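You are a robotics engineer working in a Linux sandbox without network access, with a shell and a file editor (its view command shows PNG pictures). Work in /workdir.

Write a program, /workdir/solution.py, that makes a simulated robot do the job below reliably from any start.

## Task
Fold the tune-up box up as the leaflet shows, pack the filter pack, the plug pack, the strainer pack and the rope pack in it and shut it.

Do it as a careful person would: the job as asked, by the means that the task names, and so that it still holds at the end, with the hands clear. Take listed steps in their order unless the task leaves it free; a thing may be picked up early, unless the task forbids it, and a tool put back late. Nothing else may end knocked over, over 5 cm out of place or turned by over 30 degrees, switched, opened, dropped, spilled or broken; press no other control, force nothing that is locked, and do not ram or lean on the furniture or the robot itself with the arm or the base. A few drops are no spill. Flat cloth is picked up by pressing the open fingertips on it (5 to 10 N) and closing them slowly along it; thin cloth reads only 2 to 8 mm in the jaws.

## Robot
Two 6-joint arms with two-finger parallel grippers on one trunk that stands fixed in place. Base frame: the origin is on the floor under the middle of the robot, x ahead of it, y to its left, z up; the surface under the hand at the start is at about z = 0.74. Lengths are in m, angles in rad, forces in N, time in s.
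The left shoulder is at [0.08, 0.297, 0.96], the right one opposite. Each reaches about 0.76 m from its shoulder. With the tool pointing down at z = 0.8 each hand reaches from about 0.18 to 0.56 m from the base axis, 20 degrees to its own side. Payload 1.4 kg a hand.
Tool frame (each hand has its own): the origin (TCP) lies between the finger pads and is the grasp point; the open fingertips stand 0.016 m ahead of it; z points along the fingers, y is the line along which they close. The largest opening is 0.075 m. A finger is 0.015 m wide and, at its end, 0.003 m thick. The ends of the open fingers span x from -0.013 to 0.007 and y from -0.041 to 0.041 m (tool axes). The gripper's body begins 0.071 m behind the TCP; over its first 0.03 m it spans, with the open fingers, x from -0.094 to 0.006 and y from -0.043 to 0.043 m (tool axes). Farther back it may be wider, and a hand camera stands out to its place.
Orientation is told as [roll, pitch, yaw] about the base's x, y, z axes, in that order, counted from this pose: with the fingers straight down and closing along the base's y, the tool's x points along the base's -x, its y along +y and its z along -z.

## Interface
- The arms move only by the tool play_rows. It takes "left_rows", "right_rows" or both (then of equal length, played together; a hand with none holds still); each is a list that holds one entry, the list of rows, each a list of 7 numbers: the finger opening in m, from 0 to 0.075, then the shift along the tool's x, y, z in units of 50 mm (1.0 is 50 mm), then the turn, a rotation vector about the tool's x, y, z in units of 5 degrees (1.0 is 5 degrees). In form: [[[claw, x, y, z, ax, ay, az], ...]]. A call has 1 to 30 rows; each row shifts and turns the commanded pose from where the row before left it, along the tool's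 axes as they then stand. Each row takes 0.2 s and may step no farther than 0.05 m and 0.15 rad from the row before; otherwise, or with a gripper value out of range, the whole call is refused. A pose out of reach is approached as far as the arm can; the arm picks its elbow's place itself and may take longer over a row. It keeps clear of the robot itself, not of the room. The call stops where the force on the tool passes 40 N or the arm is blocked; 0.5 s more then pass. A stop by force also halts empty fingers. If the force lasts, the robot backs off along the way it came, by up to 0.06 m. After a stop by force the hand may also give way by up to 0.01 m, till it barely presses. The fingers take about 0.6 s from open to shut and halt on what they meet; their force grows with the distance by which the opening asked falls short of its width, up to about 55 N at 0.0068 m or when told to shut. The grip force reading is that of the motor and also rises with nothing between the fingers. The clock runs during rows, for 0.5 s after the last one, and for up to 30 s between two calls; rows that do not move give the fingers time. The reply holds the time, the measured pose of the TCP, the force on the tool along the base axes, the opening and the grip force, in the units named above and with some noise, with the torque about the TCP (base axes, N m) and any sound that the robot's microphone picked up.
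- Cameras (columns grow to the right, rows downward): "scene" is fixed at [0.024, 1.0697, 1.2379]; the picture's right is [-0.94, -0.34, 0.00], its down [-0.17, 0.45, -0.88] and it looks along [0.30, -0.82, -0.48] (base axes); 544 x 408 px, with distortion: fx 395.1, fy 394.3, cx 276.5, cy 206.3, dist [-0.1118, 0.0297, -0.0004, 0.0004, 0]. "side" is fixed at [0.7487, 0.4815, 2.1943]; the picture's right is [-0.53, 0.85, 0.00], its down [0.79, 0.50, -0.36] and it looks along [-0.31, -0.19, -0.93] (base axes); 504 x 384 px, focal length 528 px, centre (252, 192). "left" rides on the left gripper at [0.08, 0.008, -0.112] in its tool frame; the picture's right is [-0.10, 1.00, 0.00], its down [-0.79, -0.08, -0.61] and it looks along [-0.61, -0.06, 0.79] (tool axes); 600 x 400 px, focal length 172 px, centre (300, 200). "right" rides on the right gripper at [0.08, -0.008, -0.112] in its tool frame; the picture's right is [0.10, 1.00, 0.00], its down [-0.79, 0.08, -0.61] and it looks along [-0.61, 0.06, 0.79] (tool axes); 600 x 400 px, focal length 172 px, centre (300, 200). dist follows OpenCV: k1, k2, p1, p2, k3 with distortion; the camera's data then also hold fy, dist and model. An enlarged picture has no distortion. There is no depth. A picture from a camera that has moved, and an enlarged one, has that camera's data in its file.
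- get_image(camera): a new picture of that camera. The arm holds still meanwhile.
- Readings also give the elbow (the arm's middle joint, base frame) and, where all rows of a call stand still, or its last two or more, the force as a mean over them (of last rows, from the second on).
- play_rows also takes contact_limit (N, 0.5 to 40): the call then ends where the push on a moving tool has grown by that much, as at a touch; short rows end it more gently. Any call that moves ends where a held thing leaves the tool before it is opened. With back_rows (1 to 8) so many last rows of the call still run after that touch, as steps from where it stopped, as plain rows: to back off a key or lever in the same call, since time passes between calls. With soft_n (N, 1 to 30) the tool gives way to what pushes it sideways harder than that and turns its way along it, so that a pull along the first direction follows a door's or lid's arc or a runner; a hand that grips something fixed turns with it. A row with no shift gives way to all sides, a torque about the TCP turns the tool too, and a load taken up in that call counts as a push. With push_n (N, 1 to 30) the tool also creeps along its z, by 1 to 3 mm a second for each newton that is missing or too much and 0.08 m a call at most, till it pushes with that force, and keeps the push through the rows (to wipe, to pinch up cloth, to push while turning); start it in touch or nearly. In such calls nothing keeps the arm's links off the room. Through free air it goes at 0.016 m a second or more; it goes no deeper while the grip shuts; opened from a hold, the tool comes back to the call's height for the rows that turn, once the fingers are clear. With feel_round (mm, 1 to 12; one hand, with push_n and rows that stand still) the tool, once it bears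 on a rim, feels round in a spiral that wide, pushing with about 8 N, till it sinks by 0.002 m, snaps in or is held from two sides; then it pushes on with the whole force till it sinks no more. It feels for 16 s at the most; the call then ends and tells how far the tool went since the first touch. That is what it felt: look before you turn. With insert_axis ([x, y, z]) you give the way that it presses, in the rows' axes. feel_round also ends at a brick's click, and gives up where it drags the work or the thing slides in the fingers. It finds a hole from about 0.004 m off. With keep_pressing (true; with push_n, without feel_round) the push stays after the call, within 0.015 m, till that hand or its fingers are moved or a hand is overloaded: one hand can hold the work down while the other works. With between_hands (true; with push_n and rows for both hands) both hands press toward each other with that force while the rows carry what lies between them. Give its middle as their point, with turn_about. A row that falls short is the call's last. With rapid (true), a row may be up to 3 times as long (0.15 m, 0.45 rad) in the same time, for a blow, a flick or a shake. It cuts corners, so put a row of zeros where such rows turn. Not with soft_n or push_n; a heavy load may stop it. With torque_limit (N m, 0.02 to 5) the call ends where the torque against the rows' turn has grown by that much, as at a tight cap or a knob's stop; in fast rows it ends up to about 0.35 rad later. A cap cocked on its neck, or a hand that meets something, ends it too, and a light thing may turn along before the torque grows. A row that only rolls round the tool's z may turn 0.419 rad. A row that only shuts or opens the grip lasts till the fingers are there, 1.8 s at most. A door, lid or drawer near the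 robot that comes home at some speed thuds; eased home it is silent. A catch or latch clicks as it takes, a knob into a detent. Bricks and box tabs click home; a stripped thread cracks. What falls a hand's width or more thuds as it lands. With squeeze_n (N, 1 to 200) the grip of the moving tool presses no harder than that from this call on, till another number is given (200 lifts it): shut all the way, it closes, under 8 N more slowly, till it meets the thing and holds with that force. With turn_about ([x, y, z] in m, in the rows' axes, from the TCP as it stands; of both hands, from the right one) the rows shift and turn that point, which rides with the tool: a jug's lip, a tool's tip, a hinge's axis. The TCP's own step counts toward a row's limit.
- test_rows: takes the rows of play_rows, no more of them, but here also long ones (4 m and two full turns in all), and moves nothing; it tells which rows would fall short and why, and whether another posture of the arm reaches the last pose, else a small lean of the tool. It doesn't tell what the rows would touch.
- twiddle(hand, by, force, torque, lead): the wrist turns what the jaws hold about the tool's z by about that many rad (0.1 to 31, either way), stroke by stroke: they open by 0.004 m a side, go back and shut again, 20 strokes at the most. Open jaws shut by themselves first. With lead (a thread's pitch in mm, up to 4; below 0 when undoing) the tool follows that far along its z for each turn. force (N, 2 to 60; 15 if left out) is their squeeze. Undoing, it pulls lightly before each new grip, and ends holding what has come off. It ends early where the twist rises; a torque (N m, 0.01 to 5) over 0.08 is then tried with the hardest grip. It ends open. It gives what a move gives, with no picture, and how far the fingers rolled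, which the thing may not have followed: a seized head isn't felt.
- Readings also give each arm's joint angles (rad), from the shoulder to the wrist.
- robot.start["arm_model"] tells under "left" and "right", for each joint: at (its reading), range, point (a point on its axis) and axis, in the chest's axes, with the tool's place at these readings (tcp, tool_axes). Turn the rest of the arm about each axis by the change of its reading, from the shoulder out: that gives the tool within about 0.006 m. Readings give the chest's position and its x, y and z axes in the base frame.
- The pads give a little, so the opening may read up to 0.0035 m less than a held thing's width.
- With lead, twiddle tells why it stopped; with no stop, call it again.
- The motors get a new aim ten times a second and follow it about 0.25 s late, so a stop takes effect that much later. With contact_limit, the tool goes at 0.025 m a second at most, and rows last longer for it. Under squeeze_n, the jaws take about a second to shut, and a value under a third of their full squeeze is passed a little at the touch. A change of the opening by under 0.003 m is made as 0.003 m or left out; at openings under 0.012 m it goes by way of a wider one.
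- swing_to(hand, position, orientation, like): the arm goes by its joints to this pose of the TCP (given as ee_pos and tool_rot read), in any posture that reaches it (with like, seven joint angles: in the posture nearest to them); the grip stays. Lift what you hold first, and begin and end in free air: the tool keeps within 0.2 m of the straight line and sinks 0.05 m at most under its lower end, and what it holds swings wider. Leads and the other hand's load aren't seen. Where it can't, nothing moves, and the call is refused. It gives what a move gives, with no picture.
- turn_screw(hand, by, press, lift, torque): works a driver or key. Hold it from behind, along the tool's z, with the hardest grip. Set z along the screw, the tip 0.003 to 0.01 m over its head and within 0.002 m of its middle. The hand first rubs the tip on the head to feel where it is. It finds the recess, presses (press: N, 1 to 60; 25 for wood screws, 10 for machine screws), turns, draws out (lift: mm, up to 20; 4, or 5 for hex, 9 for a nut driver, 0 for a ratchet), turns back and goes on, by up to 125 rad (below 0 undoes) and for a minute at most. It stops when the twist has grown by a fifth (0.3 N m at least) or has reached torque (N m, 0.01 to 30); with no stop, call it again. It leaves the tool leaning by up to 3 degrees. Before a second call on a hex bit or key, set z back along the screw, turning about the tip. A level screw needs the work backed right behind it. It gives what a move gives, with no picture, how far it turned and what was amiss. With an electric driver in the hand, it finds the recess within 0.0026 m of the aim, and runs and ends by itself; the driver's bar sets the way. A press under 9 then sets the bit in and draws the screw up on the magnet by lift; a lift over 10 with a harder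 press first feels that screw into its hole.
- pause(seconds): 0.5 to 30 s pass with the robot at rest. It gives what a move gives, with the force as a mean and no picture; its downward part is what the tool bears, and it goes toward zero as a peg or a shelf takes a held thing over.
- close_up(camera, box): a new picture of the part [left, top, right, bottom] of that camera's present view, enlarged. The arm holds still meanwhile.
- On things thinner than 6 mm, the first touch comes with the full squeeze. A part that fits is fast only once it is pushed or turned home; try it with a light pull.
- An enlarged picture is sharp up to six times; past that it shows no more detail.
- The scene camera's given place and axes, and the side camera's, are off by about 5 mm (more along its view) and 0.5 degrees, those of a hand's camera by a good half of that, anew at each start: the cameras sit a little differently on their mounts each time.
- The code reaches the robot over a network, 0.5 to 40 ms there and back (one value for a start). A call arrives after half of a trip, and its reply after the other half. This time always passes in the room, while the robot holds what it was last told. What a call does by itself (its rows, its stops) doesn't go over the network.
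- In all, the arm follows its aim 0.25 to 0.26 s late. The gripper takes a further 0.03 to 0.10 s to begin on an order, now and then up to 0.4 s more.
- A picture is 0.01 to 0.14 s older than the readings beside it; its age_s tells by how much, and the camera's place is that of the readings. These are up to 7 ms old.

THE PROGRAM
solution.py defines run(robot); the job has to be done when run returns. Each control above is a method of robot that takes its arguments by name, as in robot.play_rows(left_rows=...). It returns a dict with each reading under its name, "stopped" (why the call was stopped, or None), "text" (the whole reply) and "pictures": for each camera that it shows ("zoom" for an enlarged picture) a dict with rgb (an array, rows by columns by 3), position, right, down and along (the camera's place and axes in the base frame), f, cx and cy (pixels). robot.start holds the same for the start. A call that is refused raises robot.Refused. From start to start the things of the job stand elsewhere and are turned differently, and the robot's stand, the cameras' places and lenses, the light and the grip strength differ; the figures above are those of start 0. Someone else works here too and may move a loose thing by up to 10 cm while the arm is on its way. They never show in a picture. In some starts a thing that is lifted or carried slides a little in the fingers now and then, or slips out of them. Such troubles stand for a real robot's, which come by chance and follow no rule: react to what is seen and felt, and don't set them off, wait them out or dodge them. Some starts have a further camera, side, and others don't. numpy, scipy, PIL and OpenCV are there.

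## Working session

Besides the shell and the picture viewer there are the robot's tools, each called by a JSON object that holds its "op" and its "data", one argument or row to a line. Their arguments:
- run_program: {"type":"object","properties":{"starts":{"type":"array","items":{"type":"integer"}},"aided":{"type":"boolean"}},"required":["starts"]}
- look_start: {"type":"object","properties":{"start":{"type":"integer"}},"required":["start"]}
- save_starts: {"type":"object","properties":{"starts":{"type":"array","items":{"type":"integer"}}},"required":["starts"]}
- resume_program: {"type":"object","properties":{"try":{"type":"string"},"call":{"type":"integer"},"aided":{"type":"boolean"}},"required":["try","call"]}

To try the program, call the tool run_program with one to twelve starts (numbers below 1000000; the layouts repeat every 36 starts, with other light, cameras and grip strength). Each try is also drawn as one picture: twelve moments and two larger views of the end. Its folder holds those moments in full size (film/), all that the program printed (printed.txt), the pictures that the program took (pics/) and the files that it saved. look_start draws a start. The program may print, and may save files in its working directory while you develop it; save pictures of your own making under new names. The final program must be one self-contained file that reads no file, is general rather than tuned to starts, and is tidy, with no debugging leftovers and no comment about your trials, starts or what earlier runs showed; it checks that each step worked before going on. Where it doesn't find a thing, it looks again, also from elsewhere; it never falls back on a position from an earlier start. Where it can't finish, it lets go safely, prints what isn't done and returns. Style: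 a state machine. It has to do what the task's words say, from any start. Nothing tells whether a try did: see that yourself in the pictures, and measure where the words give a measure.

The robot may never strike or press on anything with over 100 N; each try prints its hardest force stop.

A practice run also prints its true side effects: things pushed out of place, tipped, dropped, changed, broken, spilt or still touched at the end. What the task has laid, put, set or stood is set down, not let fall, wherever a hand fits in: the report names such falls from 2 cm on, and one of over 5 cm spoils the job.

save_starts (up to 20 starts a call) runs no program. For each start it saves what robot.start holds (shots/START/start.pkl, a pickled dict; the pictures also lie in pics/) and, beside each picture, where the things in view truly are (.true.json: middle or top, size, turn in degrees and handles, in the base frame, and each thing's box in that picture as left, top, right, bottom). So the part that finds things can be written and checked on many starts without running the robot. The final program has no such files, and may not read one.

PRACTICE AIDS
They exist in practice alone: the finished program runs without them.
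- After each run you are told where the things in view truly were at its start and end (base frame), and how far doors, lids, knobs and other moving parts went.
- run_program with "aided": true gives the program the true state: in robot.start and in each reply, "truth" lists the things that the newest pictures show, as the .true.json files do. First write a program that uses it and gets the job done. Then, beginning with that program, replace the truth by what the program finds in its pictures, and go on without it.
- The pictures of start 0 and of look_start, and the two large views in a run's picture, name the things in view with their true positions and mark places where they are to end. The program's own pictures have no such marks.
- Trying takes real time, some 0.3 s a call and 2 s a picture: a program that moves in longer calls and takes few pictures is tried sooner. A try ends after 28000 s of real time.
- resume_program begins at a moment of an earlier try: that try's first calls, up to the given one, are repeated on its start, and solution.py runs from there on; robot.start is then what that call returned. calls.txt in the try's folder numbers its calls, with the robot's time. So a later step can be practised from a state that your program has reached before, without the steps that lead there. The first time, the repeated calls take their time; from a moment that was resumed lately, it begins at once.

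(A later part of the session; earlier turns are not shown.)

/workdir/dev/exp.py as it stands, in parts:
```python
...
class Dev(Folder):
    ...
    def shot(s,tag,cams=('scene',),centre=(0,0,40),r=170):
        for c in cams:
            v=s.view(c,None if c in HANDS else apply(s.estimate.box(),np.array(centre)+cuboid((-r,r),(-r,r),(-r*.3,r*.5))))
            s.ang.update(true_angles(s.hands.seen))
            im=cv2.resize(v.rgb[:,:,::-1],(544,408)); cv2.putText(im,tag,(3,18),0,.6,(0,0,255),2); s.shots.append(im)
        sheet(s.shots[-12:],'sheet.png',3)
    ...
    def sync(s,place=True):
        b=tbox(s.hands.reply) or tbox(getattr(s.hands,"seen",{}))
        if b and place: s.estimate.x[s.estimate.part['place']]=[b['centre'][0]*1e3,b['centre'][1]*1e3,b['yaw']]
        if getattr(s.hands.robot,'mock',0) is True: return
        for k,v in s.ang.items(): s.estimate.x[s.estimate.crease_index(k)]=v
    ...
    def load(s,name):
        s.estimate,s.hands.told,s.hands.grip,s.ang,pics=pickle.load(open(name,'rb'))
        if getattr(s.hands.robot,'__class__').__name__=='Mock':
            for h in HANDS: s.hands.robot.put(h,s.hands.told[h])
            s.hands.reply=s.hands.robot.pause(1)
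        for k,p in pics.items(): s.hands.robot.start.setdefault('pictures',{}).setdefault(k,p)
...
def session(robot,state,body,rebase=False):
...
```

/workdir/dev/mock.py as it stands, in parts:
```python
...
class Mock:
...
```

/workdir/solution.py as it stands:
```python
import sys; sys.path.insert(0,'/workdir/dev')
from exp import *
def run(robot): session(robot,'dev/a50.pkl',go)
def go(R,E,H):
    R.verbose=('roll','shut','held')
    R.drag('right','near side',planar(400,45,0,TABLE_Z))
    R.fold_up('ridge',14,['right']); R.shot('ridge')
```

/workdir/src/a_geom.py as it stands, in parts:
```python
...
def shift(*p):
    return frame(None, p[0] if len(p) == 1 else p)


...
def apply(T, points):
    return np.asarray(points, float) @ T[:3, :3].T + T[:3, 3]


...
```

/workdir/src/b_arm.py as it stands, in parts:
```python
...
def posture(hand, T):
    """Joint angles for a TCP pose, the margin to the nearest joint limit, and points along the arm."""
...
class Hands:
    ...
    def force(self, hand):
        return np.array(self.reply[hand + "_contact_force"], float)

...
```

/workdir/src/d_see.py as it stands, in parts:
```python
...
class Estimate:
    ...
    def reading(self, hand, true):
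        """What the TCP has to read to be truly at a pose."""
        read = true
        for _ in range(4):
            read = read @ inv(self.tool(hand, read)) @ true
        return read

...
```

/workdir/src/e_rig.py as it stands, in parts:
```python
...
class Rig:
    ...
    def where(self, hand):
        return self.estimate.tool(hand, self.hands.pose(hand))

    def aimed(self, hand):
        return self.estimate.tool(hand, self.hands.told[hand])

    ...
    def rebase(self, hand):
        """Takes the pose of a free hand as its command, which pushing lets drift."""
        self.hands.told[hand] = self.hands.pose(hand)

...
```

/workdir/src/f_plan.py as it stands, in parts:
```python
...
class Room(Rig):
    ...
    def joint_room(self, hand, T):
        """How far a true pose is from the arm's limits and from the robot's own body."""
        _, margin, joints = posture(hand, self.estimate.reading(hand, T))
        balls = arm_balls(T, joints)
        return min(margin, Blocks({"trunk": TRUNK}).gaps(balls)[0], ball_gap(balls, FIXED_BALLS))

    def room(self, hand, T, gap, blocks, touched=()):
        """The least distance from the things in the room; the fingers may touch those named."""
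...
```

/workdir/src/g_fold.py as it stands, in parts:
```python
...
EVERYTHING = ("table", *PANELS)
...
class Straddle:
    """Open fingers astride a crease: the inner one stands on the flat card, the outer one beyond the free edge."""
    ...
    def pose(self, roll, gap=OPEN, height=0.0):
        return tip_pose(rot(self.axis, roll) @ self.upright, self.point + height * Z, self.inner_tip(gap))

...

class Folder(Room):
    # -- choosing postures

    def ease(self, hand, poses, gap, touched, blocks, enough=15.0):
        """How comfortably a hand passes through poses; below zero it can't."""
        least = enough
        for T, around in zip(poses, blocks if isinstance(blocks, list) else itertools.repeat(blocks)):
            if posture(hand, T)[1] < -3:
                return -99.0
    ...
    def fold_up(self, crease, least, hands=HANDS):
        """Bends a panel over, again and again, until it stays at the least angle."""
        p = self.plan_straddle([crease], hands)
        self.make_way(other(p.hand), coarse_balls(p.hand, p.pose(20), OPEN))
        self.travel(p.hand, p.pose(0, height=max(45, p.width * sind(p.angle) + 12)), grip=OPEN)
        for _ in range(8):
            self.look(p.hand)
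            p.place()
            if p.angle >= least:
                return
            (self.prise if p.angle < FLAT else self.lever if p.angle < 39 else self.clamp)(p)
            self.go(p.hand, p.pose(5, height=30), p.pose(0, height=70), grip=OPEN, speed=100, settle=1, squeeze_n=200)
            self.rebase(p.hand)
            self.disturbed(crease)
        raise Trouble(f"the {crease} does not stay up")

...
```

```bash
cd /workdir; cat dev/exp.py dev/mock.py dev/util.py dev/show.py
```

```text
import sys; sys.path.insert(0,'/workdir/src'); sys.path.insert(0,'/workdir/dev')
from g_fold import *
from util import draw,sheet,true_box
import pickle,os,copy
from scipy.spatial import ConvexHull
np.set_printoptions(precision=1,suppress=True,linewidth=200)
NAMES={'left side':'near side','right side':'far side','left front ear':'near front ear','right front ear':'far front ear','left back ear':'near back ear','right back ear':'far back ear','front wall':'front','wall top':'ridge','inner wall':'inner','back wall':'back','lid':'lid','lid flap':'flap','left lid wing':'near wing','right lid wing':'far wing'}
SHORT={'near side':'nS','far side':'fS','near front ear':'nFE','far front ear':'fFE','near back ear':'nBE','far back ear':'fBE','front':'F','ridge':'R','inner':'I','back':'B','lid':'L','flap':'T','near wing':'nW','far wing':'fW'}
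def true_angles(reply):
    return {NAMES[t['name'][12:]]:t['now'] for t in reply.get('truth',[]) if t['name'][12:] in NAMES}
def tbox(reply):
    for t in reply.get('truth',[]):
        if t['name']=='tune-up box': return t
def ints(v): return ','.join(f'{x:.0f}' for x in v)
SHOWN={}
def fmt(a,every=False):
    new=[k for k in CREASES if k in a and (every or abs(a[k]-SHOWN.get(k,0))>1.5)]; SHOWN.update({k:a[k] for k in new})
    return ' '.join(f'{SHORT[k]}={a[k]:.0f}' for k in new)
class Dev(Folder):
    verbose=False
    def note(s,text,*hands):
        if text[0]=='#' and not (s.verbose is True or s.verbose and any(k in text for k in s.verbose)): return
        if hands: s.log(text,*hands)
        else: print(text)
    def __init__(s,robot):
        if 'left_ee_pos' not in robot.start: robot.start=robot.pause(seconds=0.5)
        super().__init__(robot); mv=s.hands.move
        def loud(*a,**k):
            r=mv(*a,**k)
            if r: print('   !!',r[:90])
            return r
        if getattr(robot,'mock',0) is True:
            s.hands.force=lambda h:np.array([0,0,20.*(min(apply(s.where(h),(1,y,TIP))[2] for y in (-s.hands.gap(h)/2,s.hands.gap(h)/2))<742.5)+.1])
        s.hands.move=loud; s.shots=[]; s.ang={}; s.ang.update(true_angles(robot.start))
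    def log(s,tag,*hands):
        r=s.hands.reply; a=true_angles(r); s.ang.update(a); b=tbox(r); out=f"{r['time']:.0f}s {tag} {fmt(a)}"
        if b: out+=f" box={b['centre'][0]*1e3:.0f},{b['centre'][1]*1e3:.0f},{b['yaw']:.0f}"+(f" z{b['centre'][2]*1e3:.0f} tilt{b['tilt']}" if b['tilt'] or b['centre'][2]>.7435 else '')
        for h in hands:
            T=inv(s.estimate.box())@s.where(h); Bx=s.estimate.box()[:3,:3]
            out+=f" | {h[0]} {ints(apply(T,(1,0,TIP)))} F={ints(Bx.T@s.hands.force(h))} g={s.hands.gap(h):.1f}/{r[h+'_grip_force']:.0f}N"
        for k in r:
            if 'sound' in k or 'heard' in k: out+=f' {k}={r[k]}'
        print(out)
    def shot(s,tag,cams=('scene',),centre=(0,0,40),r=170):
        for c in cams:
            v=s.view(c,None if c in HANDS else apply(s.estimate.box(),np.array(centre)+cuboid((-r,r),(-r,r),(-r*.3,r*.5))))
            s.ang.update(true_angles(s.hands.seen))
            im=cv2.resize(v.rgb[:,:,::-1],(544,408)); cv2.putText(im,tag,(3,18),0,.6,(0,0,255),2); s.shots.append(im)
        sheet(s.shots[-12:],'sheet.png',3)
    def look(s,hand):
        v=s.keep(hand); E=s.estimate; s.sync(False)
        if getattr(s.hands.robot,'mock',0) is True: return
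        E.blur(E.part['place'],[2,2,.7]); T0=inv(E.box())@s.where(hand); sh=E.fit([v]); T1=inv(E.box())@s.where(hand); b=tbox(s.hands.seen)
        print(f'  look {hand[0]} {sh:.2f} d=',apply(T1,TIP_POINT)-apply(T0,TIP_POINT),'err',E.x[E.part['place']]-[b['centre'][0]*1e3,b['centre'][1]*1e3,b['yaw']] if b else '')
    def keep(s,cam,around=None):
        v=s.view(cam,around); s.ang.update(true_angles(s.hands.seen)); s.k=getattr(s,'k',0)+1
        pickle.dump(dict(view=v,est=copy.deepcopy(s.estimate),ang=dict(s.ang),box=tbox(s.hands.seen),truth=s.hands.seen.get('truth')),open(f'v{s.k:03d}.pkl','wb')); return v
    def disturbed(s,*creases):
        s.log('after'); s.sync(False); s.estimate.blur(s.estimate.part['place'],[4,4,1.5])
    def sync(s,place=True):
        b=tbox(s.hands.reply) or tbox(getattr(s.hands,"seen",{}))
        if b and place: s.estimate.x[s.estimate.part['place']]=[b['centre'][0]*1e3,b['centre'][1]*1e3,b['yaw']]
        if getattr(s.hands.robot,'mock',0) is True: return
        for k,v in s.ang.items(): s.estimate.x[s.estimate.crease_index(k)]=v
    def save(s,name): pickle.dump((s.estimate,s.hands.told,s.hands.grip,s.ang,{k:dict(p) for k,p in s.hands.robot.start['pictures'].items()}),open(name,'wb'))
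    def load(s,name):
        s.estimate,s.hands.told,s.hands.grip,s.ang,pics=pickle.load(open(name,'rb'))
        if getattr(s.hands.robot,'__class__').__name__=='Mock':
            for h in HANDS: s.hands.robot.put(h,s.hands.told[h])
            s.hands.reply=s.hands.robot.pause(1)
        for k,p in pics.items(): s.hands.robot.start.setdefault('pictures',{}).setdefault(k,p)
def lean(yaw,pitch=0,roll=0): return rot(Z,yaw)@rot(Y,-pitch)@rot(X,roll)@TOOL_DOWN
def home(hand): s=side_of(hand); return frame(lean(0),(250,s*400,930))
def calibrate(R):
    E=R.estimate; R.sync(); c=E.box()[:3,3]
    for hand in HANDS:
        s=side_of(hand); R.swing(other(hand),home(other(hand)))
        for i,(dx,dy,z,yaw,pitch,roll) in enumerate([(-60,0,880,-20,0,0),(0,-50,800,-40,20,0),(0,-50,800,-40,45,0),(0,0,800,-90,30,0),(-30,0,800,-40,10,35),(-30,0,800,-40,10,-35),(-60,60,800,30,0,0),(-100,0,800,-120,0,0)]):
            T=frame(lean(s*yaw,pitch,s*roll),(c[0]+dx,c[1]+s*dy,z))
            if posture(hand,T)[1]<3 or not R.swing(hand,T): continue
            b=R.where(hand); sh=E.fit([R.view(hand)]); print(hand,i,round(sh,2),R.where(hand)[:3,3]-b[:3,3])
        R.swing(hand,frame(lean(-s*40),(c[0],c[1]+10,785)))
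        v=R.view(hand,apply(R.where(hand),cuboid((-12,25),(-60,60),(16,)))); print(E.fit_fingertips(v,R.hands.gap(hand)),E.x[E.part[hand,'mount']])
        print(E.fit([R.view(hand)]))
        R.swing(hand,home(hand))
    for c in ('scene','side'):
        print(c,E.fit([R.view(c,np.vstack(panel_slabs(E.frames())))]),E.x[E.part[c]])

def press(R,hand,Rb,uv,z=CARD,force=12,grip=0):
    B=R.estimate.box(); T=lambda h:B@tip_pose(Rb,(*uv,z+h))
    R.go(hand,T(25),grip=grip); R.go(hand,T(5),speed=60)
    R.go(hand,T(-8),speed=15,contact_limit=3); R.log('touch',hand)
    if force: R.go(hand,shift(0,0,-force/2.5)@R.aimed(hand),speed=20); R.log('press',hand)

def tips(R,hand,T):
    E=R.estimate
    print('swing',R.swing(hand,T))
    v=R.view(hand,apply(R.where(hand),cuboid((-12,25),(-60,60),(16,)))); print(E.fit_fingertips(v,R.hands.gap(hand)),E.x[E.part[hand,'mount']])
    print(E.fit([R.view(hand)]))
def refit(R,hand):
    b=R.where(hand); sh=R.estimate.fit([R.view(hand)]); print('refit',hand,round(sh,2),R.where(hand)[:3,3]-b[:3,3])
def touch(R,hand,Rb,uv,z,force=6,tip=(0,0,TIP),grip=0):
    """returns the height at which the surface was felt"""
    B=R.estimate.box(); T=lambda h:B@tip_pose(Rb,(*uv,h),tip)
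    R.go(hand,T(z+12),grip=grip,speed=80); h=z-3
    for i in range(6):
        R.go(hand,T(h),speed=25,settle=2); f=R.hands.force(hand)[2]; m=apply(inv(B)@R.where(hand),tip)[2]
        if f>4 and m-h>2: break
        h-=3
    s=m+0.15*f; print(f'touch {hand} expected {z} felt {s:.1f} F={f}')
    R.go(hand,T(s-force/1.7),speed=25,settle=2)
    return s
def session(robot,state,body,rebase=False):
    R=Dev(robot); now=dict(R.ang); R.load('/workdir/'+state); R.ang.update(now)
    if rebase:
        for h in HANDS: R.rebase(h); R.hands.grip[h]=R.hands.gap(h)
    R.sync(False)
    try: body(R,R.estimate,R.hands)
    except Trouble as e: print('TROUBLE',e)
    finally: R.save('a.pkl')
"""dry run: python3 dev/mock.py [state.pkl]  (kinematics only)"""
import sys,pickle,os,runpy,copy; sys.path.insert(0,'/workdir/src'); sys.path.insert(0,'/workdir/dev')
from b_arm import *
class Mock:
    class Refused(Exception): pass
    mock=True
    def __init__(s):
        s.start=pickle.load(open('/workdir/shots/21/start.pkl','rb')); s.r=dict(s.start); s.r['stopped']=None; s.r['text']=''; s.n=0
        s.start['stopped']=None
        s.T={h:Hands(s).pose(h) for h in HANDS}
    def put(s,h,T):
        s.T[h]=T; s.r[h+'_ee_pos']=(T[:3,3]/1000).tolist(); s.r[h+'_tool_rot']=Rotation.from_matrix(T[:3,:3]@TOOL_DOWN).as_euler('xyz').tolist()
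    def play_rows(s,**k):
        s.n+=1; assert set(k)<={'left_rows','right_rows','contact_limit','back_rows','soft_n','push_n','keep_pressing','torque_limit','squeeze_n','turn_about','rapid'},k
        for h in HANDS:
            if h+'_rows' in k:
                rows=k[h+'_rows'][0]; assert 1<=len(rows)<=30
                T=s.T[h]; z0=T[2,3] if abs(s.r[h+'_contact_force'][2])<10 and len(rows)<6 else -1e3 if len(rows)>=6 else T[2,3]+7
                for r in rows:
                    assert 0<=r[0]<=.075 and np.linalg.norm(r[1:4])<=1 and np.linalg.norm(r[4:])*5<=8.59,r
                    T=T@frame(from_rotvec(np.array(r[4:])*5),np.array(r[1:4])*50)
                s.put(h,T); s.r[h+'_finger_gap']=max(rows[-1][0],.003); s.r[h+'_contact_force']=[0,0,20*(s.T[h][2,3]<z0-5)]
        s.r['time']+=1; return copy.copy(s.r)
    def pause(s,seconds): return copy.copy(s.r)
    def swing_to(s,hand,position,orientation,like):
        s.put(hand,frame(Rotation.from_euler('xyz',orientation).as_matrix()@TOOL_DOWN,np.array(position)*1e3)); return copy.copy(s.r)
    def pic(s,c):
        p=dict(s.start['pictures'][c])
        if c in HANDS:
            C=s.T[c]@camera_mount(c); p.update(position=C[:3,3]/1e3,right=C[:3,0],down=C[:3,1],along=C[:3,2],rgb=p['rgb']*0)
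        return p
    def get_image(s,camera): return {'pictures':{camera:s.pic(camera)}}
    def close_up(s,camera,box): return {'pictures':{'zoom':s.pic(camera)}}
if __name__=='__main__':
    os.makedirs('/tmp/mock',exist_ok=True); os.chdir('/tmp/mock')
    m=Mock(); runpy.run_path('/workdir/solution.py')['run'](m); print('calls',m.n)
import sys,pickle,json,glob; sys.path.insert(0,'/workdir/src')
from d_see import *
def draw(view,B,angles={},pose=None,im=None,col=(0,255,0),k=1):
    if im is None: im=cv2.resize(view.rgb[:,:,::-1],None,fx=k,fy=k,interpolation=cv2.INTER_CUBIC)
    F=panel_frames(angles)
    for n,(pa,pt,ax,o) in PANELS.items():
        P=apply(B@F[n],np.c_[o,np.full(len(o),CARD)])
        for a,b in zip(P,np.roll(P,-1,0)):
            S=np.linspace(a,b,8); c=apply(inv(view.pose if pose is None else pose),S); S=S[c[:,2]>20]
            if len(S)>1: cv2.polylines(im,[np.round(((view.project(S,pose)+.5)*k-.5)*16).astype(np.int32)],False,col,1,cv2.LINE_AA,4)
    return im
def sheet(ims,path,cols=3,size=None):
    size=size or ims[0].shape[1::-1]
    ims=[cv2.resize(i,size,interpolation=cv2.INTER_AREA if i.shape[1]>size[0] else cv2.INTER_CUBIC) for i in ims]
    while len(ims)%cols: ims.append(ims[0]*0)
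    cv2.imwrite(path,np.vstack([np.hstack(ims[i:i+cols]) for i in range(0,len(ims),cols)]))
def true_box(th):
    b=th['tune-up box']; return planar(b['centre'][0]*1e3,b['centre'][1]*1e3,b['yaw'],TABLE_Z)
import sys; sys.path.insert(0,'/workdir/dev')
from exp import *
ims=[]
for f in sys.argv[1:]:
    d=pickle.load(open(f,'rb')); v=d['view']; b=d['box']
    B=planar(b['centre'][0]*1e3,b['centre'][1]*1e3,b['yaw'],TABLE_Z) if b else d['est'].box()
    ims.append(draw(v,B,d['ang'],k=2))
sheet(ims,'/workdir/view/v.png',1 if len(ims)==1 else 2)
```

```bash
cd /workdir; ls view | head -50; ls runs/050_start21 runs/050_start21/pics | head -60; tail -30 runs/050_start21/printed.txt; cat shots/21/pics/*scene*.true.json | head -c 3500
```

```text
m1.png
rect.png
v.png
runs/050_start21:
a.pkl
calls.txt
film
film.png
pics
printed.txt
solution.py
v001.pkl
v002.pkl
v003.pkl
v004.pkl
v005.pkl
v006.pkl
v007.pkl
v008.pkl

runs/050_start21/pics:
1043_right.json
1043_right.png
1054_right.json
1054_right.png
1065_right.json
1065_right.png
1077_right.json
1077_right.png
1088_right.json
1088_right.png
1101_right.json
1101_right.png
1112_right.json
1112_right.png
1125_right.json
1125_right.png
1817s #shut  box=372,11,-2 | r -13,-166,-1 F=2,-3,23 g=66.1/14N
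1819s #roll 20 inset 7.0 R=14 I=14 box=372,11,-2 | r -13,-164,12 F=2,-0,23 g=64.4/8N
1823s #held  box=372,11,-2 | r -13,-164,12 F=1,-1,22 g=64.4/7N
1824s #roll 18 inset 6.2 R=1 I=-0 box=372,12,-2 | r -12,-171,14 F=2,1,12 g=70.3/0N
1826s after  box=372,13,-2
  look r 0.92 d= [ 1.3  2.7 -0.2] err [ 0.9 -7.7  0.3]
1838s #shut  box=371,8,-2 | r -13,-166,-1 F=1,-3,26 g=66.5/15N
1840s #roll 20 inset 6.6 R=14 I=14 box=371,8,-2 | r -14,-165,11 F=2,1,25 g=64.8/7N
1844s #held  box=371,8,-2 | r -14,-165,11 F=3,1,24 g=64.8/8N
1846s #roll 18 inset 5.4 R=1 I=-0 box=371,11,-2 | r -11,-171,13 F=2,2,18 g=69.6/0N
1847s after  box=371,11,-2
  look r 0.92 d= [ 1.4  1.9 -0.3] err [ 0.9 -7.6  0.1]
1859s #shut  box=370,9,-2 | r -11,-162,-1 F=2,-2,21 g=67.5/14N
1861s #roll 20 inset 11.0 R=14 I=14 box=370,9,-2 | r -12,-162,13 F=3,-1,18 g=61.9/7N
1864s #held  box=370,9,-2 | r -12,-163,12 F=1,-1,18 g=61.9/7N
1865s #roll 18 inset 6.3 R=0 I=-0 box=370,9,-2 | r -11,-167,14 F=3,1,12 g=67.5/0N
1867s after  box=370,10,-2
  look r 0.93 d= [ 1.1  1.2 -0.1] err [ 0.7 -7.7  0.1]
1880s #shut  box=370,8,-2 | r -12,-164,-2 F=1,-2,27 g=67.2/12N
1883s #roll 20 inset 8.9 R=14 I=14 box=370,8,-2 | r -13,-164,11 F=2,-0,23 g=63.0/9N
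1886s #held  box=370,8,-2 | r -13,-164,11 F=2,1,23 g=63.0/8N
1888s #roll 18 inset 5.7 R=0 I=-0 box=370,8,-2 | r -11,-168,13 F=2,2,16 g=68.6/0N
1889s after  box=369,8,-2
  look r 0.92 d= [ 0.5  2.2 -0. ] err [ 1.4 -7.9  0. ]
1901s #shut  box=369,5,-2 | r -11,-167,-2 F=1,-3,26 g=64.0/15N
1903s #roll 20 inset 4.8 R=14 I=13 box=369,5,-2 | r -12,-165,11 F=2,-0,24 g=62.3/9N
1907s #held  box=369,5,-2 | r -12,-165,11 F=1,-1,24 g=62.3/9N
1908s #roll 18 inset 4.1 R=0 I=-0 box=369,4,-2 | r -10,-169,13 F=1,1,17 g=67.5/0N
1910s after  box=368,4,-2
TROUBLE the ridge does not stay up
{"time_s": 0.0, "things": [{"name": "tune-up box", "centre": [0.462, 0.039, 0.741], "size": [0.193, 0.173, 0.003], "yaw": -1.0, "tilt": 0, "foot_top_z": [0.74, 0.743], "box": [222, 214, 349, 273]}, {"name": "filter pack", "centre": [0.372, -0.276, 0.753], "size": [0.1, 0.052, 0.026], "yaw": 173.0, "tilt": 0, "foot_top_z": [0.74, 0.766], "box": [365, 184, 413, 209]}, {"name": "tune-up box inside", "top": [0.462, 0.041, 0.743], "size": [0.166, 0.136], "yaw": -1.0}, {"name": "plug pack", "centre": [0.489, -0.223, 0.752], "size": [0.088, 0.025, 0.025], "yaw": 16.0, "tilt": 0, "foot_top_z": [0.74, 0.765], "box": [318, 186, 355, 202]}, {"name": "strainer pack", "centre": [0.621, -0.353, 0.754], "size": [0.07, 0.03, 0.028], "yaw": 8.0, "tilt": 0, "foot_top_z": [0.74, 0.768], "box": [303, 162, 330, 178]}, {"name": "rope pack", "centre": [0.631, -0.236, 0.752], "size": [0.066, 0.05, 0.024], "yaw": -141.0, "tilt": 0, "foot_top_z": [0.74, 0.764], "box": [278, 174, 305, 189]}, {"name": "tune-up box left side", "centre": [0.339, 0.042, 0.741], "moves": "turns", "axis": [0.02, 1.0, 0.0], "pivot": [0.366, 0.041, 0.741], "now": 0.0, "shut_open": [90.0, 0.0], "box": [302, 236, 371, 281]}, {"name": "tune-up box left front ear",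 "centre": [0.337, -0.071, 0.741], "handles": [[0.347, -0.094, 0.741]], "moves": "turns", "axis": [-1.0, 0.02, 0.0], "pivot": [0.337, -0.041, 0.741], "now": -0.0, "shut_open": [90.0, 0.0], "box": [350, 226, 379, 243]}, {"name": "tune-up box left back ear", "centre": [0.341, 0.154, 0.741], "handles": [[0.352, 0.177, 0.741]], "moves": "turns", "axis": [1.0, -0.02, 0.0], "pivot": [0.34, 0.125, 0.741], "now": 0.0, "shut_open": [90.0, 0.0], "box": [284, 271, 328, 295]}, {"name": "tune-up box front wall", "centre": [0.46, -0.074, 0.741], "moves": "turns", "axis": [-1.0, 0.02, 0.0], "pivot": [0.461, -0.047, 0.741], "now": -0.0, "shut_open": [90.0, 0.0], "box": [274, 207, 361, 237]}, {"name": "tune-up box back wall", "centre": [0.464, 0.153, 0.741], "moves": "turns", "axis": [1.0, -0.02, 0.0], "pivot": [0.464, 0.126, 0.741], "now": -0.0, "shut_open": [90.0, 0.0], "box": [202, 243, 302, 286]}, {"name": "tune-up box wall top", "centre": [0.459, -0.104, 0.741], "moves": "turns", "axis": [-1.0, 0.02, 0.0], "pivot": [0.46, -0.1, 0.741], "now": -0.0, "shut_open": [90.0, 0.0], "box": [288, 206, 360, 226]}, {"name": "tune-up box left lid wing", "centre": [0.354, 0.266, 0.741], "handles": [[0.337, 0.279, 0.741]], "moves": "turns", "axis": [0.02, 1.0, 0.0], "pivot": [0.374, 0.262, 0.741], "now": 0.0, "shut_open": [90.0, 0.0], "box": [219, 286, 287, 338]}, {"name": "tune-up box inner wall", "centre": [0.459, -0.133, 0.741], "handles": [[0.459, -0.151, 0.741]], "moves": "turns", "axis": [-1.0, 0.02, 0.0], "pivot": [0.459, -0.107, 0.741], "now": -0.0, "shut_open": [90.0, 0.0], "box": [290, 199, 370, 226]}, {"name": "tune-up box lid", "centre": [0.466, 0.261, 0.741], "moves": "turns", "axis": [1.0, -0.02, 0.0], "pivot": [0.465, 0.179, 0.741], "now": 0.0, "shut_open": [90.0, 0.0], "box": [134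, 253, 282, 335]}, {"name": "tune-up box right side", "centre": [0.585, 0.037, 0.741], "moves": "turns", "axis": [-0.02, -1.0, 0.0], "pivot": [0.559, 0.038, 0.741], "now": 0.0, "shut_open": [90.0, 0.0], "box": [204, 210, 271, 243]}]}
```

```bash
cd /workdir; ls start0/pics; python3 - <<'E'
import cv2,pickle
im=cv2.imread('runs/050_start21/film.png'); print(im.shape)
E
```

```text
000_left.json
000_left.png
000_right.json
000_right.png
000_scene.json
000_scene.png
000_side.json
000_side.png
(1000, 1280, 3)
```

View /workdir/runs/050_start21/film.png

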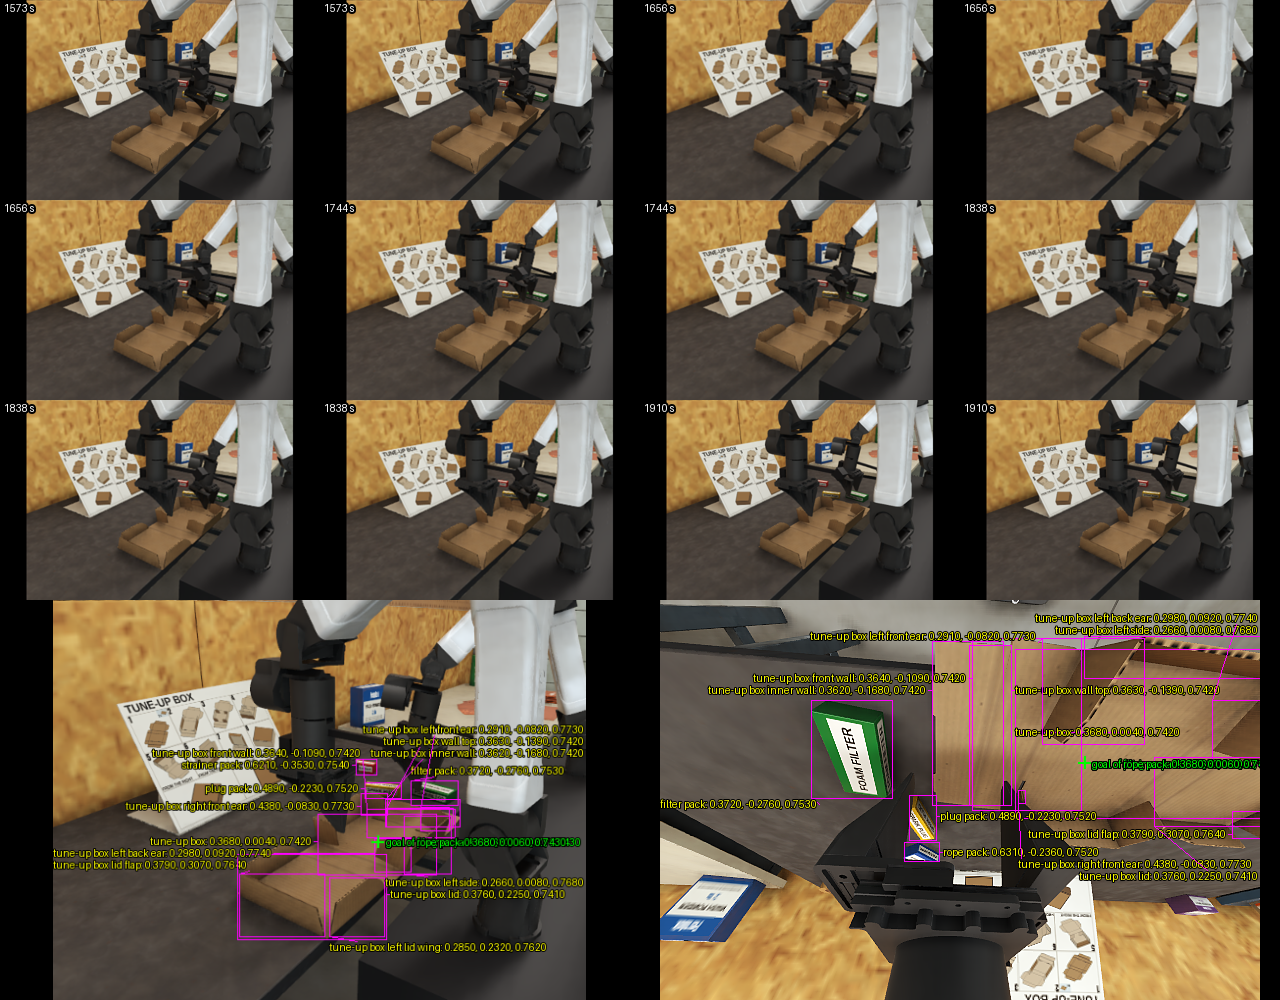

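```bash
cd /workdir; cat > /tmp/t.py <<'E'
import sys; sys.path.insert(0,'/workdir/dev')
from mock import Mock
from exp import *
R=Dev(Mock()); R.load('/workdir/dev/a50.pkl'); R.sync(False); E=R.estimate
for bx,by in ((400,45),(430,60),(430,120),(460,120)):
  E.x[E.part['place']]=[bx,by,0]
  blocks=R.blocks()
  for side in (-1,1):
   for pitch in (-20,0,20):
    p=Straddle(E,'right','ridge',0,side,pitch)
    out=[]
    for roll in (0,30,40,48,56):
        T=p.pose(roll,62)
        q,m,_=posture('right',E.reading('right',T))
        out.append(f"{R.joint_room('right',T):.0f}/{R.room('right',T,OPEN,blocks,EVERYTHING):.0f}")
    print(bx,by,side,pitch,out,q)
E
python3 /tmp/t.py
```

```text
400 45 -1 -20 ['-39/39', '-19/9', '-27/8', '-123/9', '-232/11'] [  45.6   93.3   13.8  124.7  105.5 -118.3]
400 45 -1 0 ['-31/33', '-16/10', '-10/12', '-5/11', '-17/7'] [  51.7   81.7   37.9  105.   119.  -117.8]
400 45 -1 20 ['-26/25', '-16/-6', '-11/-13', '-6/-12', '-1/-11'] [  57.2   63.7   79.6   74.2  133.4 -119.3]
400 45 1 -20 ['56/33', '43/11', '28/14', '13/14', '-9/12'] [ 49.9  83.8  31.8  96.6 138.2  53.1]
400 45 1 0 ['50/39', '12/7', '-25/6', '-141/7', '-261/3'] [ 43.9  93.   13.8 115.1 125.   56.2]
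400 45 1 20 ['14/31', '-191/-4', '-304/-14', '-397/-13', '-489/-11'] [ 37.4  94.9  13.8 121.9 112.4  57. ]
430 60 -1 -20 ['-39/39', '-34/9', '-172/8', '-282/9', '-390/11'] [  44.5   92.9   13.8  124.9  106.4 -119. ]
430 60 -1 0 ['-32/33', '-17/10', '-12/12', '-14/11', '-96/7'] [  50.1   93.    13.8  117.3  120.2 -119. ]
430 60 -1 20 ['-27/25', '-18/-6', '-13/-13', '-9/-12', '-4/-11'] [  54.9   69.3   66.8   79.6  134.9 -121.7]
430 60 1 -20 ['66/33', '38/11', '20/14', '-1/14', '-109/12'] [ 48.5  92.2  13.8 104.8 139.   51.3]
430 60 1 0 ['43/39', '-36/7', '-181/6', '-300/7', '-418/3'] [ 42.9  92.7  13.8 114.9 125.7  55.4]
430 60 1 20 ['-67/31', '-358/-4', '-470/-14', '-562/-13', '-653/-11'] [ 36.9  94.5  13.8 122.2 112.9  56.6]
430 120 -1 -20 ['-33/39', '-233/9', '-382/8', '-498/9', '-610/11'] [  48.7   92.5   13.8  126.   102.9 -116.6]
430 120 -1 0 ['-25/33', '-13/10', '-77/12', '-212/11', '-340/7'] [  54.3   92.7   13.8  119.2  117.  -115.9]
430 120 -1 20 ['-20/25', '-12/-6', '-8/-13', '-4/-12', '-23/-11'] [  58.9   94.5   13.8  110.3  132.2 -117.6]
430 120 1 -20 ['68/33', '20/11', '-78/14', '-222/14', '-363/12'] [ 52.6  92.2  13.8 108.6 136.5  56.3]
430 120 1 0 ['35/39', '-238/7', '-395/6', '-520/7', '-640/4'] [ 47.1  92.5  13.8 117.1 122.6  58.9]
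430 120 1 20 ['-197/31', '-531/-4', '-653/-14', '-750/-13', '-845/-11'] [ 41.2  94.1  13.8 123.5 109.3  59.3]
460 120 -1 -20 ['-35/39', '-343/9', '-487/8', '-601/9', '-710/11'] [  46.6   92.3   13.8  125.8  104.7 -117.8]
460 120 -1 0 ['-28/33', '-15/10', '-168/12', '-299/11', '-426/7'] [  51.8   92.5   13.8  118.5  118.9 -117.7]
460 120 -1 20 ['-23/25', '-16/-6', '-12/-13', '-8/-12', '-88/-11'] [  56.    94.2   13.8  108.6  134.2 -120.5]
460 120 1 -20 ['65/33', '0/11', '-165/14', '-305/14', '-444/12'] [ 50.3  91.9  13.8 106.8 138.   53.5]
460 120 1 0 ['18/39', '-347/7', '-499/6', '-621/7', '-740/3'] [ 45.1  92.4  13.8 116.3 124.1  57.3]
460 120 1 20 ['-330/31', '-651/-4', '-770/-14', '-865/-13', '-957/-11'] [ 39.5  93.9  13.8 123.4 110.7  58.3]
```

```bash
cd /workdir; sed -i "s/R.fold_up('ridge',14,\['right'\])/R.fold_up('ridge',14)/" solution.py; python3 dev/mock.py 2>&1 | cut -c1-200 | head -20
```

```text
best take hold of the blank: 15.0
3s gripped  | r -102,-40,26 F=0,0,0 g=3.0/0N
4s dragged  | r -72,2,26 F=0,0,0 g=3.0/0N
7s after 
best fold the ridge: 7.2
13s #shut  | l -29,-132,-25 F=0,0,20 g=50.0/0N
14s after 
18s #shut  | l -29,-132,-25 F=0,0,20 g=50.0/0N
19s after 
23s #shut  | l -29,-132,-25 F=0,0,20 g=50.0/0N
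24s after 
28s #shut  | l -29,-132,-25 F=0,0,20 g=50.0/0N
29s after 
33s #shut  | l -29,-132,-25 F=0,0,20 g=50.0/0N
34s after 
38s #shut  | l -29,-132,-25 F=0,0,20 g=50.0/0N
39s after 
43s #shut  | l -29,-132,-25 F=0,0,20 g=50.0/0N
44s after 
48s #shut  | l -29,-132,-25 F=0,0,20 g=50.0/0N
```

```bash
cd /workdir; sed -i 's/for _ in range(8):/for _ in range(self.ATTEMPTS):/' src/g_fold.py; sed -i 's/^class Folder(Room):/class Folder(Room):\n    ATTEMPTS = 8\n/' src/g_fold.py; sed -i "s/    R.verbose=('roll','shut','held')/    R.verbose=('roll','shut','held'); R.ATTEMPTS=3/" solution.py; python3 dev/mock.py 2>&1 | cut -c1-200 | tail -3
```

```text
24s after 
TROUBLE the ridge does not stay up
calls 24
```

{"op": "resume_program", "data": {
  "try": "050_start21",
  "call": 1050,
  "aided": true
}}

```text
start 21: the program ran to its end; ended at 1938 s after 17 calls; force stops 0; side effects: none; picture: runs/051_start21/film.png
truly, at the start (base frame, m): tune-up box middle [0.462, 0.039, 0.741], turned -1.0 degrees; filter pack middle [0.372, -0.276, 0.753], turned 173.0 degrees; tune-up box inside top [0.462, 0.041, 0.743], turned -1.0 degrees; plug pack middle [0.489, -0.223, 0.752], turned 16.0 degrees; strainer pack middle [0.621, -0.353, 0.754], turned 8.0 degrees; rope pack middle [0.631, -0.236, 0.752], turned -141.0 degrees; tune-up box left side middle [0.339, 0.042, 0.741], turned to 0.0 degrees (shut 90.0, open 0.0); tune-up box left front ear middle [0.337, -0.071, 0.741], turned to -0.0 degrees (shut 90.0, open 0.0); tune-up box left back ear middle [0.341, 0.154, 0.741], turned to 0.0 degrees (shut 90.0, open 0.0); tune-up box front wall middle [0.46, -0.074, 0.741], turned to -0.0 degrees (shut 90.0, open 0.0); tune-up box back wall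 middle [0.464, 0.153, 0.741], turned to -0.0 degrees (shut 90.0, open 0.0); tune-up box wall top middle [0.459, -0.104, 0.741], turned to -0.0 degrees (shut 90.0, open 0.0); tune-up box left lid wing middle [0.354, 0.266, 0.741], turned to 0.0 degrees (shut 90.0, open 0.0); tune-up box inner wall middle [0.459, -0.133, 0.741], turned to -0.0 degrees (shut 90.0, open 0.0); tune-up box lid middle [0.466, 0.261, 0.741], turned to 0.0 degrees (shut 90.0, open 0.0); tune-up box right side middle [0.585, 0.037, 0.741], turned to 0.0 degrees (shut 90.0, open 0.0)
truly, at the end (base frame, m): tune-up box middle [0.401, 0.05, 0.742], turned 0.0 degrees; filter pack middle [0.372, -0.276, 0.753], turned 173.0 degrees; tune-up box inside top [0.401, 0.052, 0.743], turned 0.0 degrees; plug pack middle [0.489, -0.223, 0.752], turned 16.0 degrees; strainer pack middle [0.621, -0.353, 0.754], turned 8.0 degrees; rope pack middle [0.631, -0.236, 0.752], turned -141.0 degrees; tune-up box inner wall middle [0.399, -0.122, 0.742], turned to -0.2 degrees (shut 90.0, open 0.0); tune-up box wall top middle [0.4, -0.093, 0.742], turned to 0.5 degrees (shut 90.0, open 0.0); tune-up box front wall middle [0.4, -0.063, 0.742], turned to -0.1 degrees (shut 90.0, open 0.0); tune-up box left front ear middle [0.328, -0.037, 0.772], turned to 79.9 degrees (shut 90.0, open 0.0); tune-up box right front ear middle [0.473, -0.034, 0.774], turned to 87.9 degrees (shut 90.0, open 0.0); tune-up box left side middle [0.3, 0.051, 0.768], turned to 81.3 degrees (shut 90.0, open 0.0); tune-up box right side middle [0.503, 0.05, 0.768], turned to 78.2 degrees (shut 90.0, open 0.0); tune-up box left back ear middle [0.33, 0.136, 0.772], turned to 86.6 degrees (shut 90.0, open 0.0); tune-up box right back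 ear middle [0.475, 0.138, 0.773], turned to 81.4 degrees (shut 90.0, open 0.0); tune-up box back wall middle [0.401, 0.164, 0.742], turned to 0.0 degrees (shut 90.0, open 0.0)
truly, parts that move: tune-up box left side turns from 90 (shut) to 0 (open) degrees: 0 at the start, 0 to 89.8 on the way, 81.3 at the end; tune-up box left front ear turns from 90 (shut) to 0 (open) degrees: -0 at the start, -0 to 80.1 on the way, 79.9 at the end; tune-up box left back ear turns from 90 (shut) to 0 (open) degrees: 0 at the start, 0 to 86.9 on the way, 86.6 at the end; tune-up box front wall turns from 90 (shut) to 0 (open) degrees: -0 at the start, -0.1 to -0 on the way, -0.1 at the end; tune-up box back wall turns from 90 (shut) to 0 (open) degrees: -0 at the start, -0 to 0.1 on the way, 0 at the end; tune-up box wall top turns from 90 (shut) to 0 (open) degrees: -0 at the start, -0 to 14.5 on the way, 0.5 at the end; tune-up box left lid wing turns from 90 (shut) to 0 (open) degrees: 0 at the start, 0 to 92.7 on the way, 92.6 at the end; tune-up box inner wall turns from 90 (shut) to 0 (open) degrees: -0 at the start, -0.2 to 14 on the way, -0.2 at the end
best take hold of the blank: 15.0
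1918s gripped T=89 nS=90 nFE=80 nBE=87 nW=93 fFE=88 box=370,4,-2 | r -101,-39,27 F=1,2,3 g=2.4/26N
1920s dragged  box=400,49,0 | r -72,3,27 F=-2,-1,1 g=2.4/26N
1924s after nS=81 box=401,50,0
best fold the ridge: 8.0
  look l 0.99 d= [-1.4 -3.9 -1.2] err [ 0.5 -0.8 -0.1]
TROUBLE the fingers found nothing to press on
```

```bash
cd /workdir; tail -12 runs/051_start21/calls.txt | cut -c1-330; ls runs/051_start21
```

```text
1056 1922.4 s play_rows
1057 1923.5 s play_rows
1058 1928.8 s play_rows
1059 1932.7 s play_rows
1060 1932.7 s get_image
1061 1933.6 s play_rows
1062 1934.3 s play_rows
1063 1935.0 s play_rows
1064 1935.7 s play_rows
1065 1936.4 s play_rows
1066 1937.3 s play_rows
1067 1938.3 s play_rows
a.pkl
calls.txt
film
film.png
pics
printed.txt
solution.py
v001.pkl
```

```bash
cd /workdir; cp runs/051_start21/a.pkl dev/a51.pkl; cat > solution.py <<'E'
import sys; sys.path.insert(0,'/workdir/dev')
from exp import *
def run(robot): session(robot,'dev/a51.pkl',go)
def go(R,E,H):
    R.verbose=True; R.ATTEMPTS=3
    print(H.reply['text'][:1500])
    print(posture('left',H.pose('left'))[0])
    for i in range(3):
        T=R.where('left'); A=R.aimed('left')
        print([apply(T,(1,y,TIP)) for y in (-37.5,37.5)],[apply(A,(1,y,TIP)) for y in (-37.5,37.5)],H.force('left'),H.reply['left_wrist_torque'])
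        R.go('left',shift(0,0,-3)@A,speed=25,settle=1)
    R.shot('a',('scene','left'),centre=(0,-150,20),r=90)
E
python3 dev/mock.py 2>&1 | cut -c1-200 | tail -3
```

```text
[array([ 395.6, -153.1,  725. ]), array([395.7, -78.2, 728.9])] [array([ 395.6, -153.1,  725. ]), array([395.7, -78.2, 728.9])] [ 0.   0.  20.1] [-0.02, 0.01, 0.02]
[array([ 395.6, -153.1,  722. ]), array([395.7, -78.2, 725.9])] [array([ 395.6, -153.1,  722. ]), array([395.7, -78.2, 725.9])] [ 0.   0.  20.1] [-0.02, 0.01, 0.02]
calls 3
```

{"op": "resume_program", "data": {
  "try": "051_start21",
  "call": 1067,
  "aided": true
}}

```text
start 21: the program ran to its end; ended at 1940 s after 5 calls; force stops 0; side effects: none; picture: runs/052_start21/film.png
truly, at the start (base frame, m): tune-up box middle [0.462, 0.039, 0.741], turned -1.0 degrees; filter pack middle [0.372, -0.276, 0.753], turned 173.0 degrees; tune-up box inside top [0.462, 0.041, 0.743], turned -1.0 degrees; plug pack middle [0.489, -0.223, 0.752], turned 16.0 degrees; strainer pack middle [0.621, -0.353, 0.754], turned 8.0 degrees; rope pack middle [0.631, -0.236, 0.752], turned -141.0 degrees; tune-up box left side middle [0.339, 0.042, 0.741], turned to 0.0 degrees (shut 90.0, open 0.0); tune-up box left front ear middle [0.337, -0.071, 0.741], turned to -0.0 degrees (shut 90.0, open 0.0); tune-up box left back ear middle [0.341, 0.154, 0.741], turned to 0.0 degrees (shut 90.0, open 0.0); tune-up box front wall middle [0.46, -0.074, 0.741], turned to -0.0 degrees (shut 90.0, open 0.0); tune-up box back wall middle [0.464, 0.153, 0.741], turned to -0.0 degrees (shut 90.0, open 0.0); tune-up box wall top middle [0.459, -0.104, 0.741], turned to -0.0 degrees (shut 90.0, open 0.0); tune-up box left lid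 wing middle [0.354, 0.266, 0.741], turned to 0.0 degrees (shut 90.0, open 0.0); tune-up box inner wall middle [0.459, -0.133, 0.741], turned to -0.0 degrees (shut 90.0, open 0.0); tune-up box lid middle [0.466, 0.261, 0.741], turned to 0.0 degrees (shut 90.0, open 0.0); tune-up box right side middle [0.585, 0.037, 0.741], turned to 0.0 degrees (shut 90.0, open 0.0)
truly, at the end (base frame, m): tune-up box middle [0.401, 0.05, 0.742], turned 0.0 degrees; filter pack middle [0.372, -0.276, 0.753], turned 173.0 degrees; tune-up box inside top [0.401, 0.052, 0.743], turned 0.0 degrees; plug pack middle [0.489, -0.223, 0.752], turned 16.0 degrees; strainer pack middle [0.621, -0.353, 0.754], turned 8.0 degrees; rope pack middle [0.631, -0.236, 0.752], turned -141.0 degrees; tune-up box inner wall middle [0.399, -0.122, 0.742], turned to -0.2 degrees (shut 90.0, open 0.0); tune-up box wall top middle [0.4, -0.093, 0.742], turned to 0.5 degrees (shut 90.0, open 0.0); tune-up box front wall middle [0.4, -0.063, 0.742], turned to -0.1 degrees (shut 90.0, open 0.0); tune-up box left front ear middle [0.328, -0.037, 0.772], turned to 79.9 degrees (shut 90.0, open 0.0); tune-up box right front ear middle [0.473, -0.034, 0.774], turned to 87.9 degrees (shut 90.0, open 0.0); tune-up box left side middle [0.3, 0.051, 0.768], turned to 81.3 degrees (shut 90.0, open 0.0); tune-up box right side middle [0.503, 0.05, 0.768], turned to 78.2 degrees (shut 90.0, open 0.0); tune-up box left back ear middle [0.33, 0.136, 0.772], turned to 86.6 degrees (shut 90.0, open 0.0); tune-up box right back ear middle [0.475, 0.138, 0.773], turned to 81.4 degrees (shut 90.0, open 0.0); tune-up box back wall middle [0.401, 0.164, 0.742], turned to 0.0 degrees (shut 90.0, open 0.0)
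truly, parts that move: tune-up box left side turns from 90 (shut) to 0 (open) degrees: 0 at the start, 0 to 89.8 on the way, 81.3 at the end; tune-up box left front ear turns from 90 (shut) to 0 (open) degrees: -0 at the start, -0 to 79.9 on the way, 79.9 at the end; tune-up box left back ear turns from 90 (shut) to 0 (open) degrees: 0 at the start, 0 to 86.6 on the way, 86.6 at the end; tune-up box front wall turns from 90 (shut) to 0 (open) degrees: -0 at the start, -0.1 to -0 on the way, -0.1 at the end; tune-up box back wall turns from 90 (shut) to 0 (open) degrees: -0 at the start, -0 to 0.1 on the way, 0 at the end; tune-up box wall top turns from 90 (shut) to 0 (open) degrees: -0 at the start, -0 to 0.5 on the way, 0.5 at the end; tune-up box left lid wing turns from 90 (shut) to 0 (open) degrees: 0 at the start, 0 to 92.7 on the way, 92.6 at the end; tune-up box inner wall turns from 90 (shut) to 0 (open) degrees: -0 at the start, -0.2 to -0 on the way, -0.2 at the end
time: 1938.3
left_ee_pos: [0.3852, -0.1291, 0.7967]
left_tool_rot: [-0.058, -0.363, 0.042]
left_contact_force: [0.8, -0.4, 0.7]
left_wrist_torque: [0.04, 0.07, -0.02]
left_finger_gap: 0.0749
left_grip_force: 0.0
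left_joint angles: [0.939, 1.084, 0.0, 0.904, 0.899, 1.836, 0.937]
left_elbow: [0.209, 0.0961, 1.0842]
right_ee_pos: [0.3045, -0.2446, 0.8969]
right_tool_rot: [0.024, -0.082, 0.066]
right_contact_force: [1.7, 0.5, -0.4]
right_wrist_torque: [-0.02, 0.03, 0.01]
right_finger_gap: 0.0304
right_grip_force: 0.1
right_joint angles: [0.192, 0.059, 0.0, 2.089, 0.908, 1.557, 0.126]
right_elbow: [0.0951, -0.2932, 1.2239]
left joints allow a turn about the tool's z of: [0.0, -1.047]
chest position: [0.0, 0.0, 0.96]
chest axes: [[1.0, 0.0, 0.0], [0.0, 1.0, 0.0], [0.0, 0.0, 1.0]]
stops so far: 10, the hardest at 52 N
[ 53.8  62.1  51.8  51.4 105.2  53.7]
[array([ 394.2, -154.9,  773.8]), array([394.6, -79.9, 774.8])] [array([ 395.6, -153.1,  728. ]), array([395.7, -78.2, 731.9])] [ 0.8 -0.4  0.7] [0.04, 0.07, -0.02]
[array([ 394.1, -154.9,  773.7]), array([394.5, -79.9, 774.7])] [array([ 395.6, -153.1,  725. ]), array([395.7, -78.2, 728.9])] [0.4 0.4 0.5] [0.03, 0.01, 0.03]
[array([ 394.1, -154.8,  773.7]), array([394.5, -79.8, 774.7])] [array([ 395.6, -153.1,  722. ]), array([395.7, -78.2, 725.9])] [-0.3 -0.3  0.8] [0.0, 0.02, -0.01]
```

```bash
cd /workdir; cat > solution.py <<'E'
import sys; sys.path.insert(0,'/workdir/dev')
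from exp import *
def run(robot): session(robot,'dev/a51.pkl',go)
def go(R,E,H):
    R.verbose=True; R.ATTEMPTS=3
    R.rebase('left'); A=R.aimed('left')
    R.go('left',shift(0,0,-10)@A,speed=25,settle=1)
    print(H.reply['text'][:400], R.where('left')[:3,3]-A[:3,3])
    if not hasattr(H.robot,'mock'): print(H.robot.test_rows(left_rows=[[[.075,0,0,.2,0,0,0]]*3])['text'][:600])
    R.shot('a',('scene','left'),centre=(0,-150,120),r=190)
E
python3 dev/mock.py 2>&1 | cut -c1-200 | tail -3
```

```text
 [ -0.  -0. -10.]
calls 1
```

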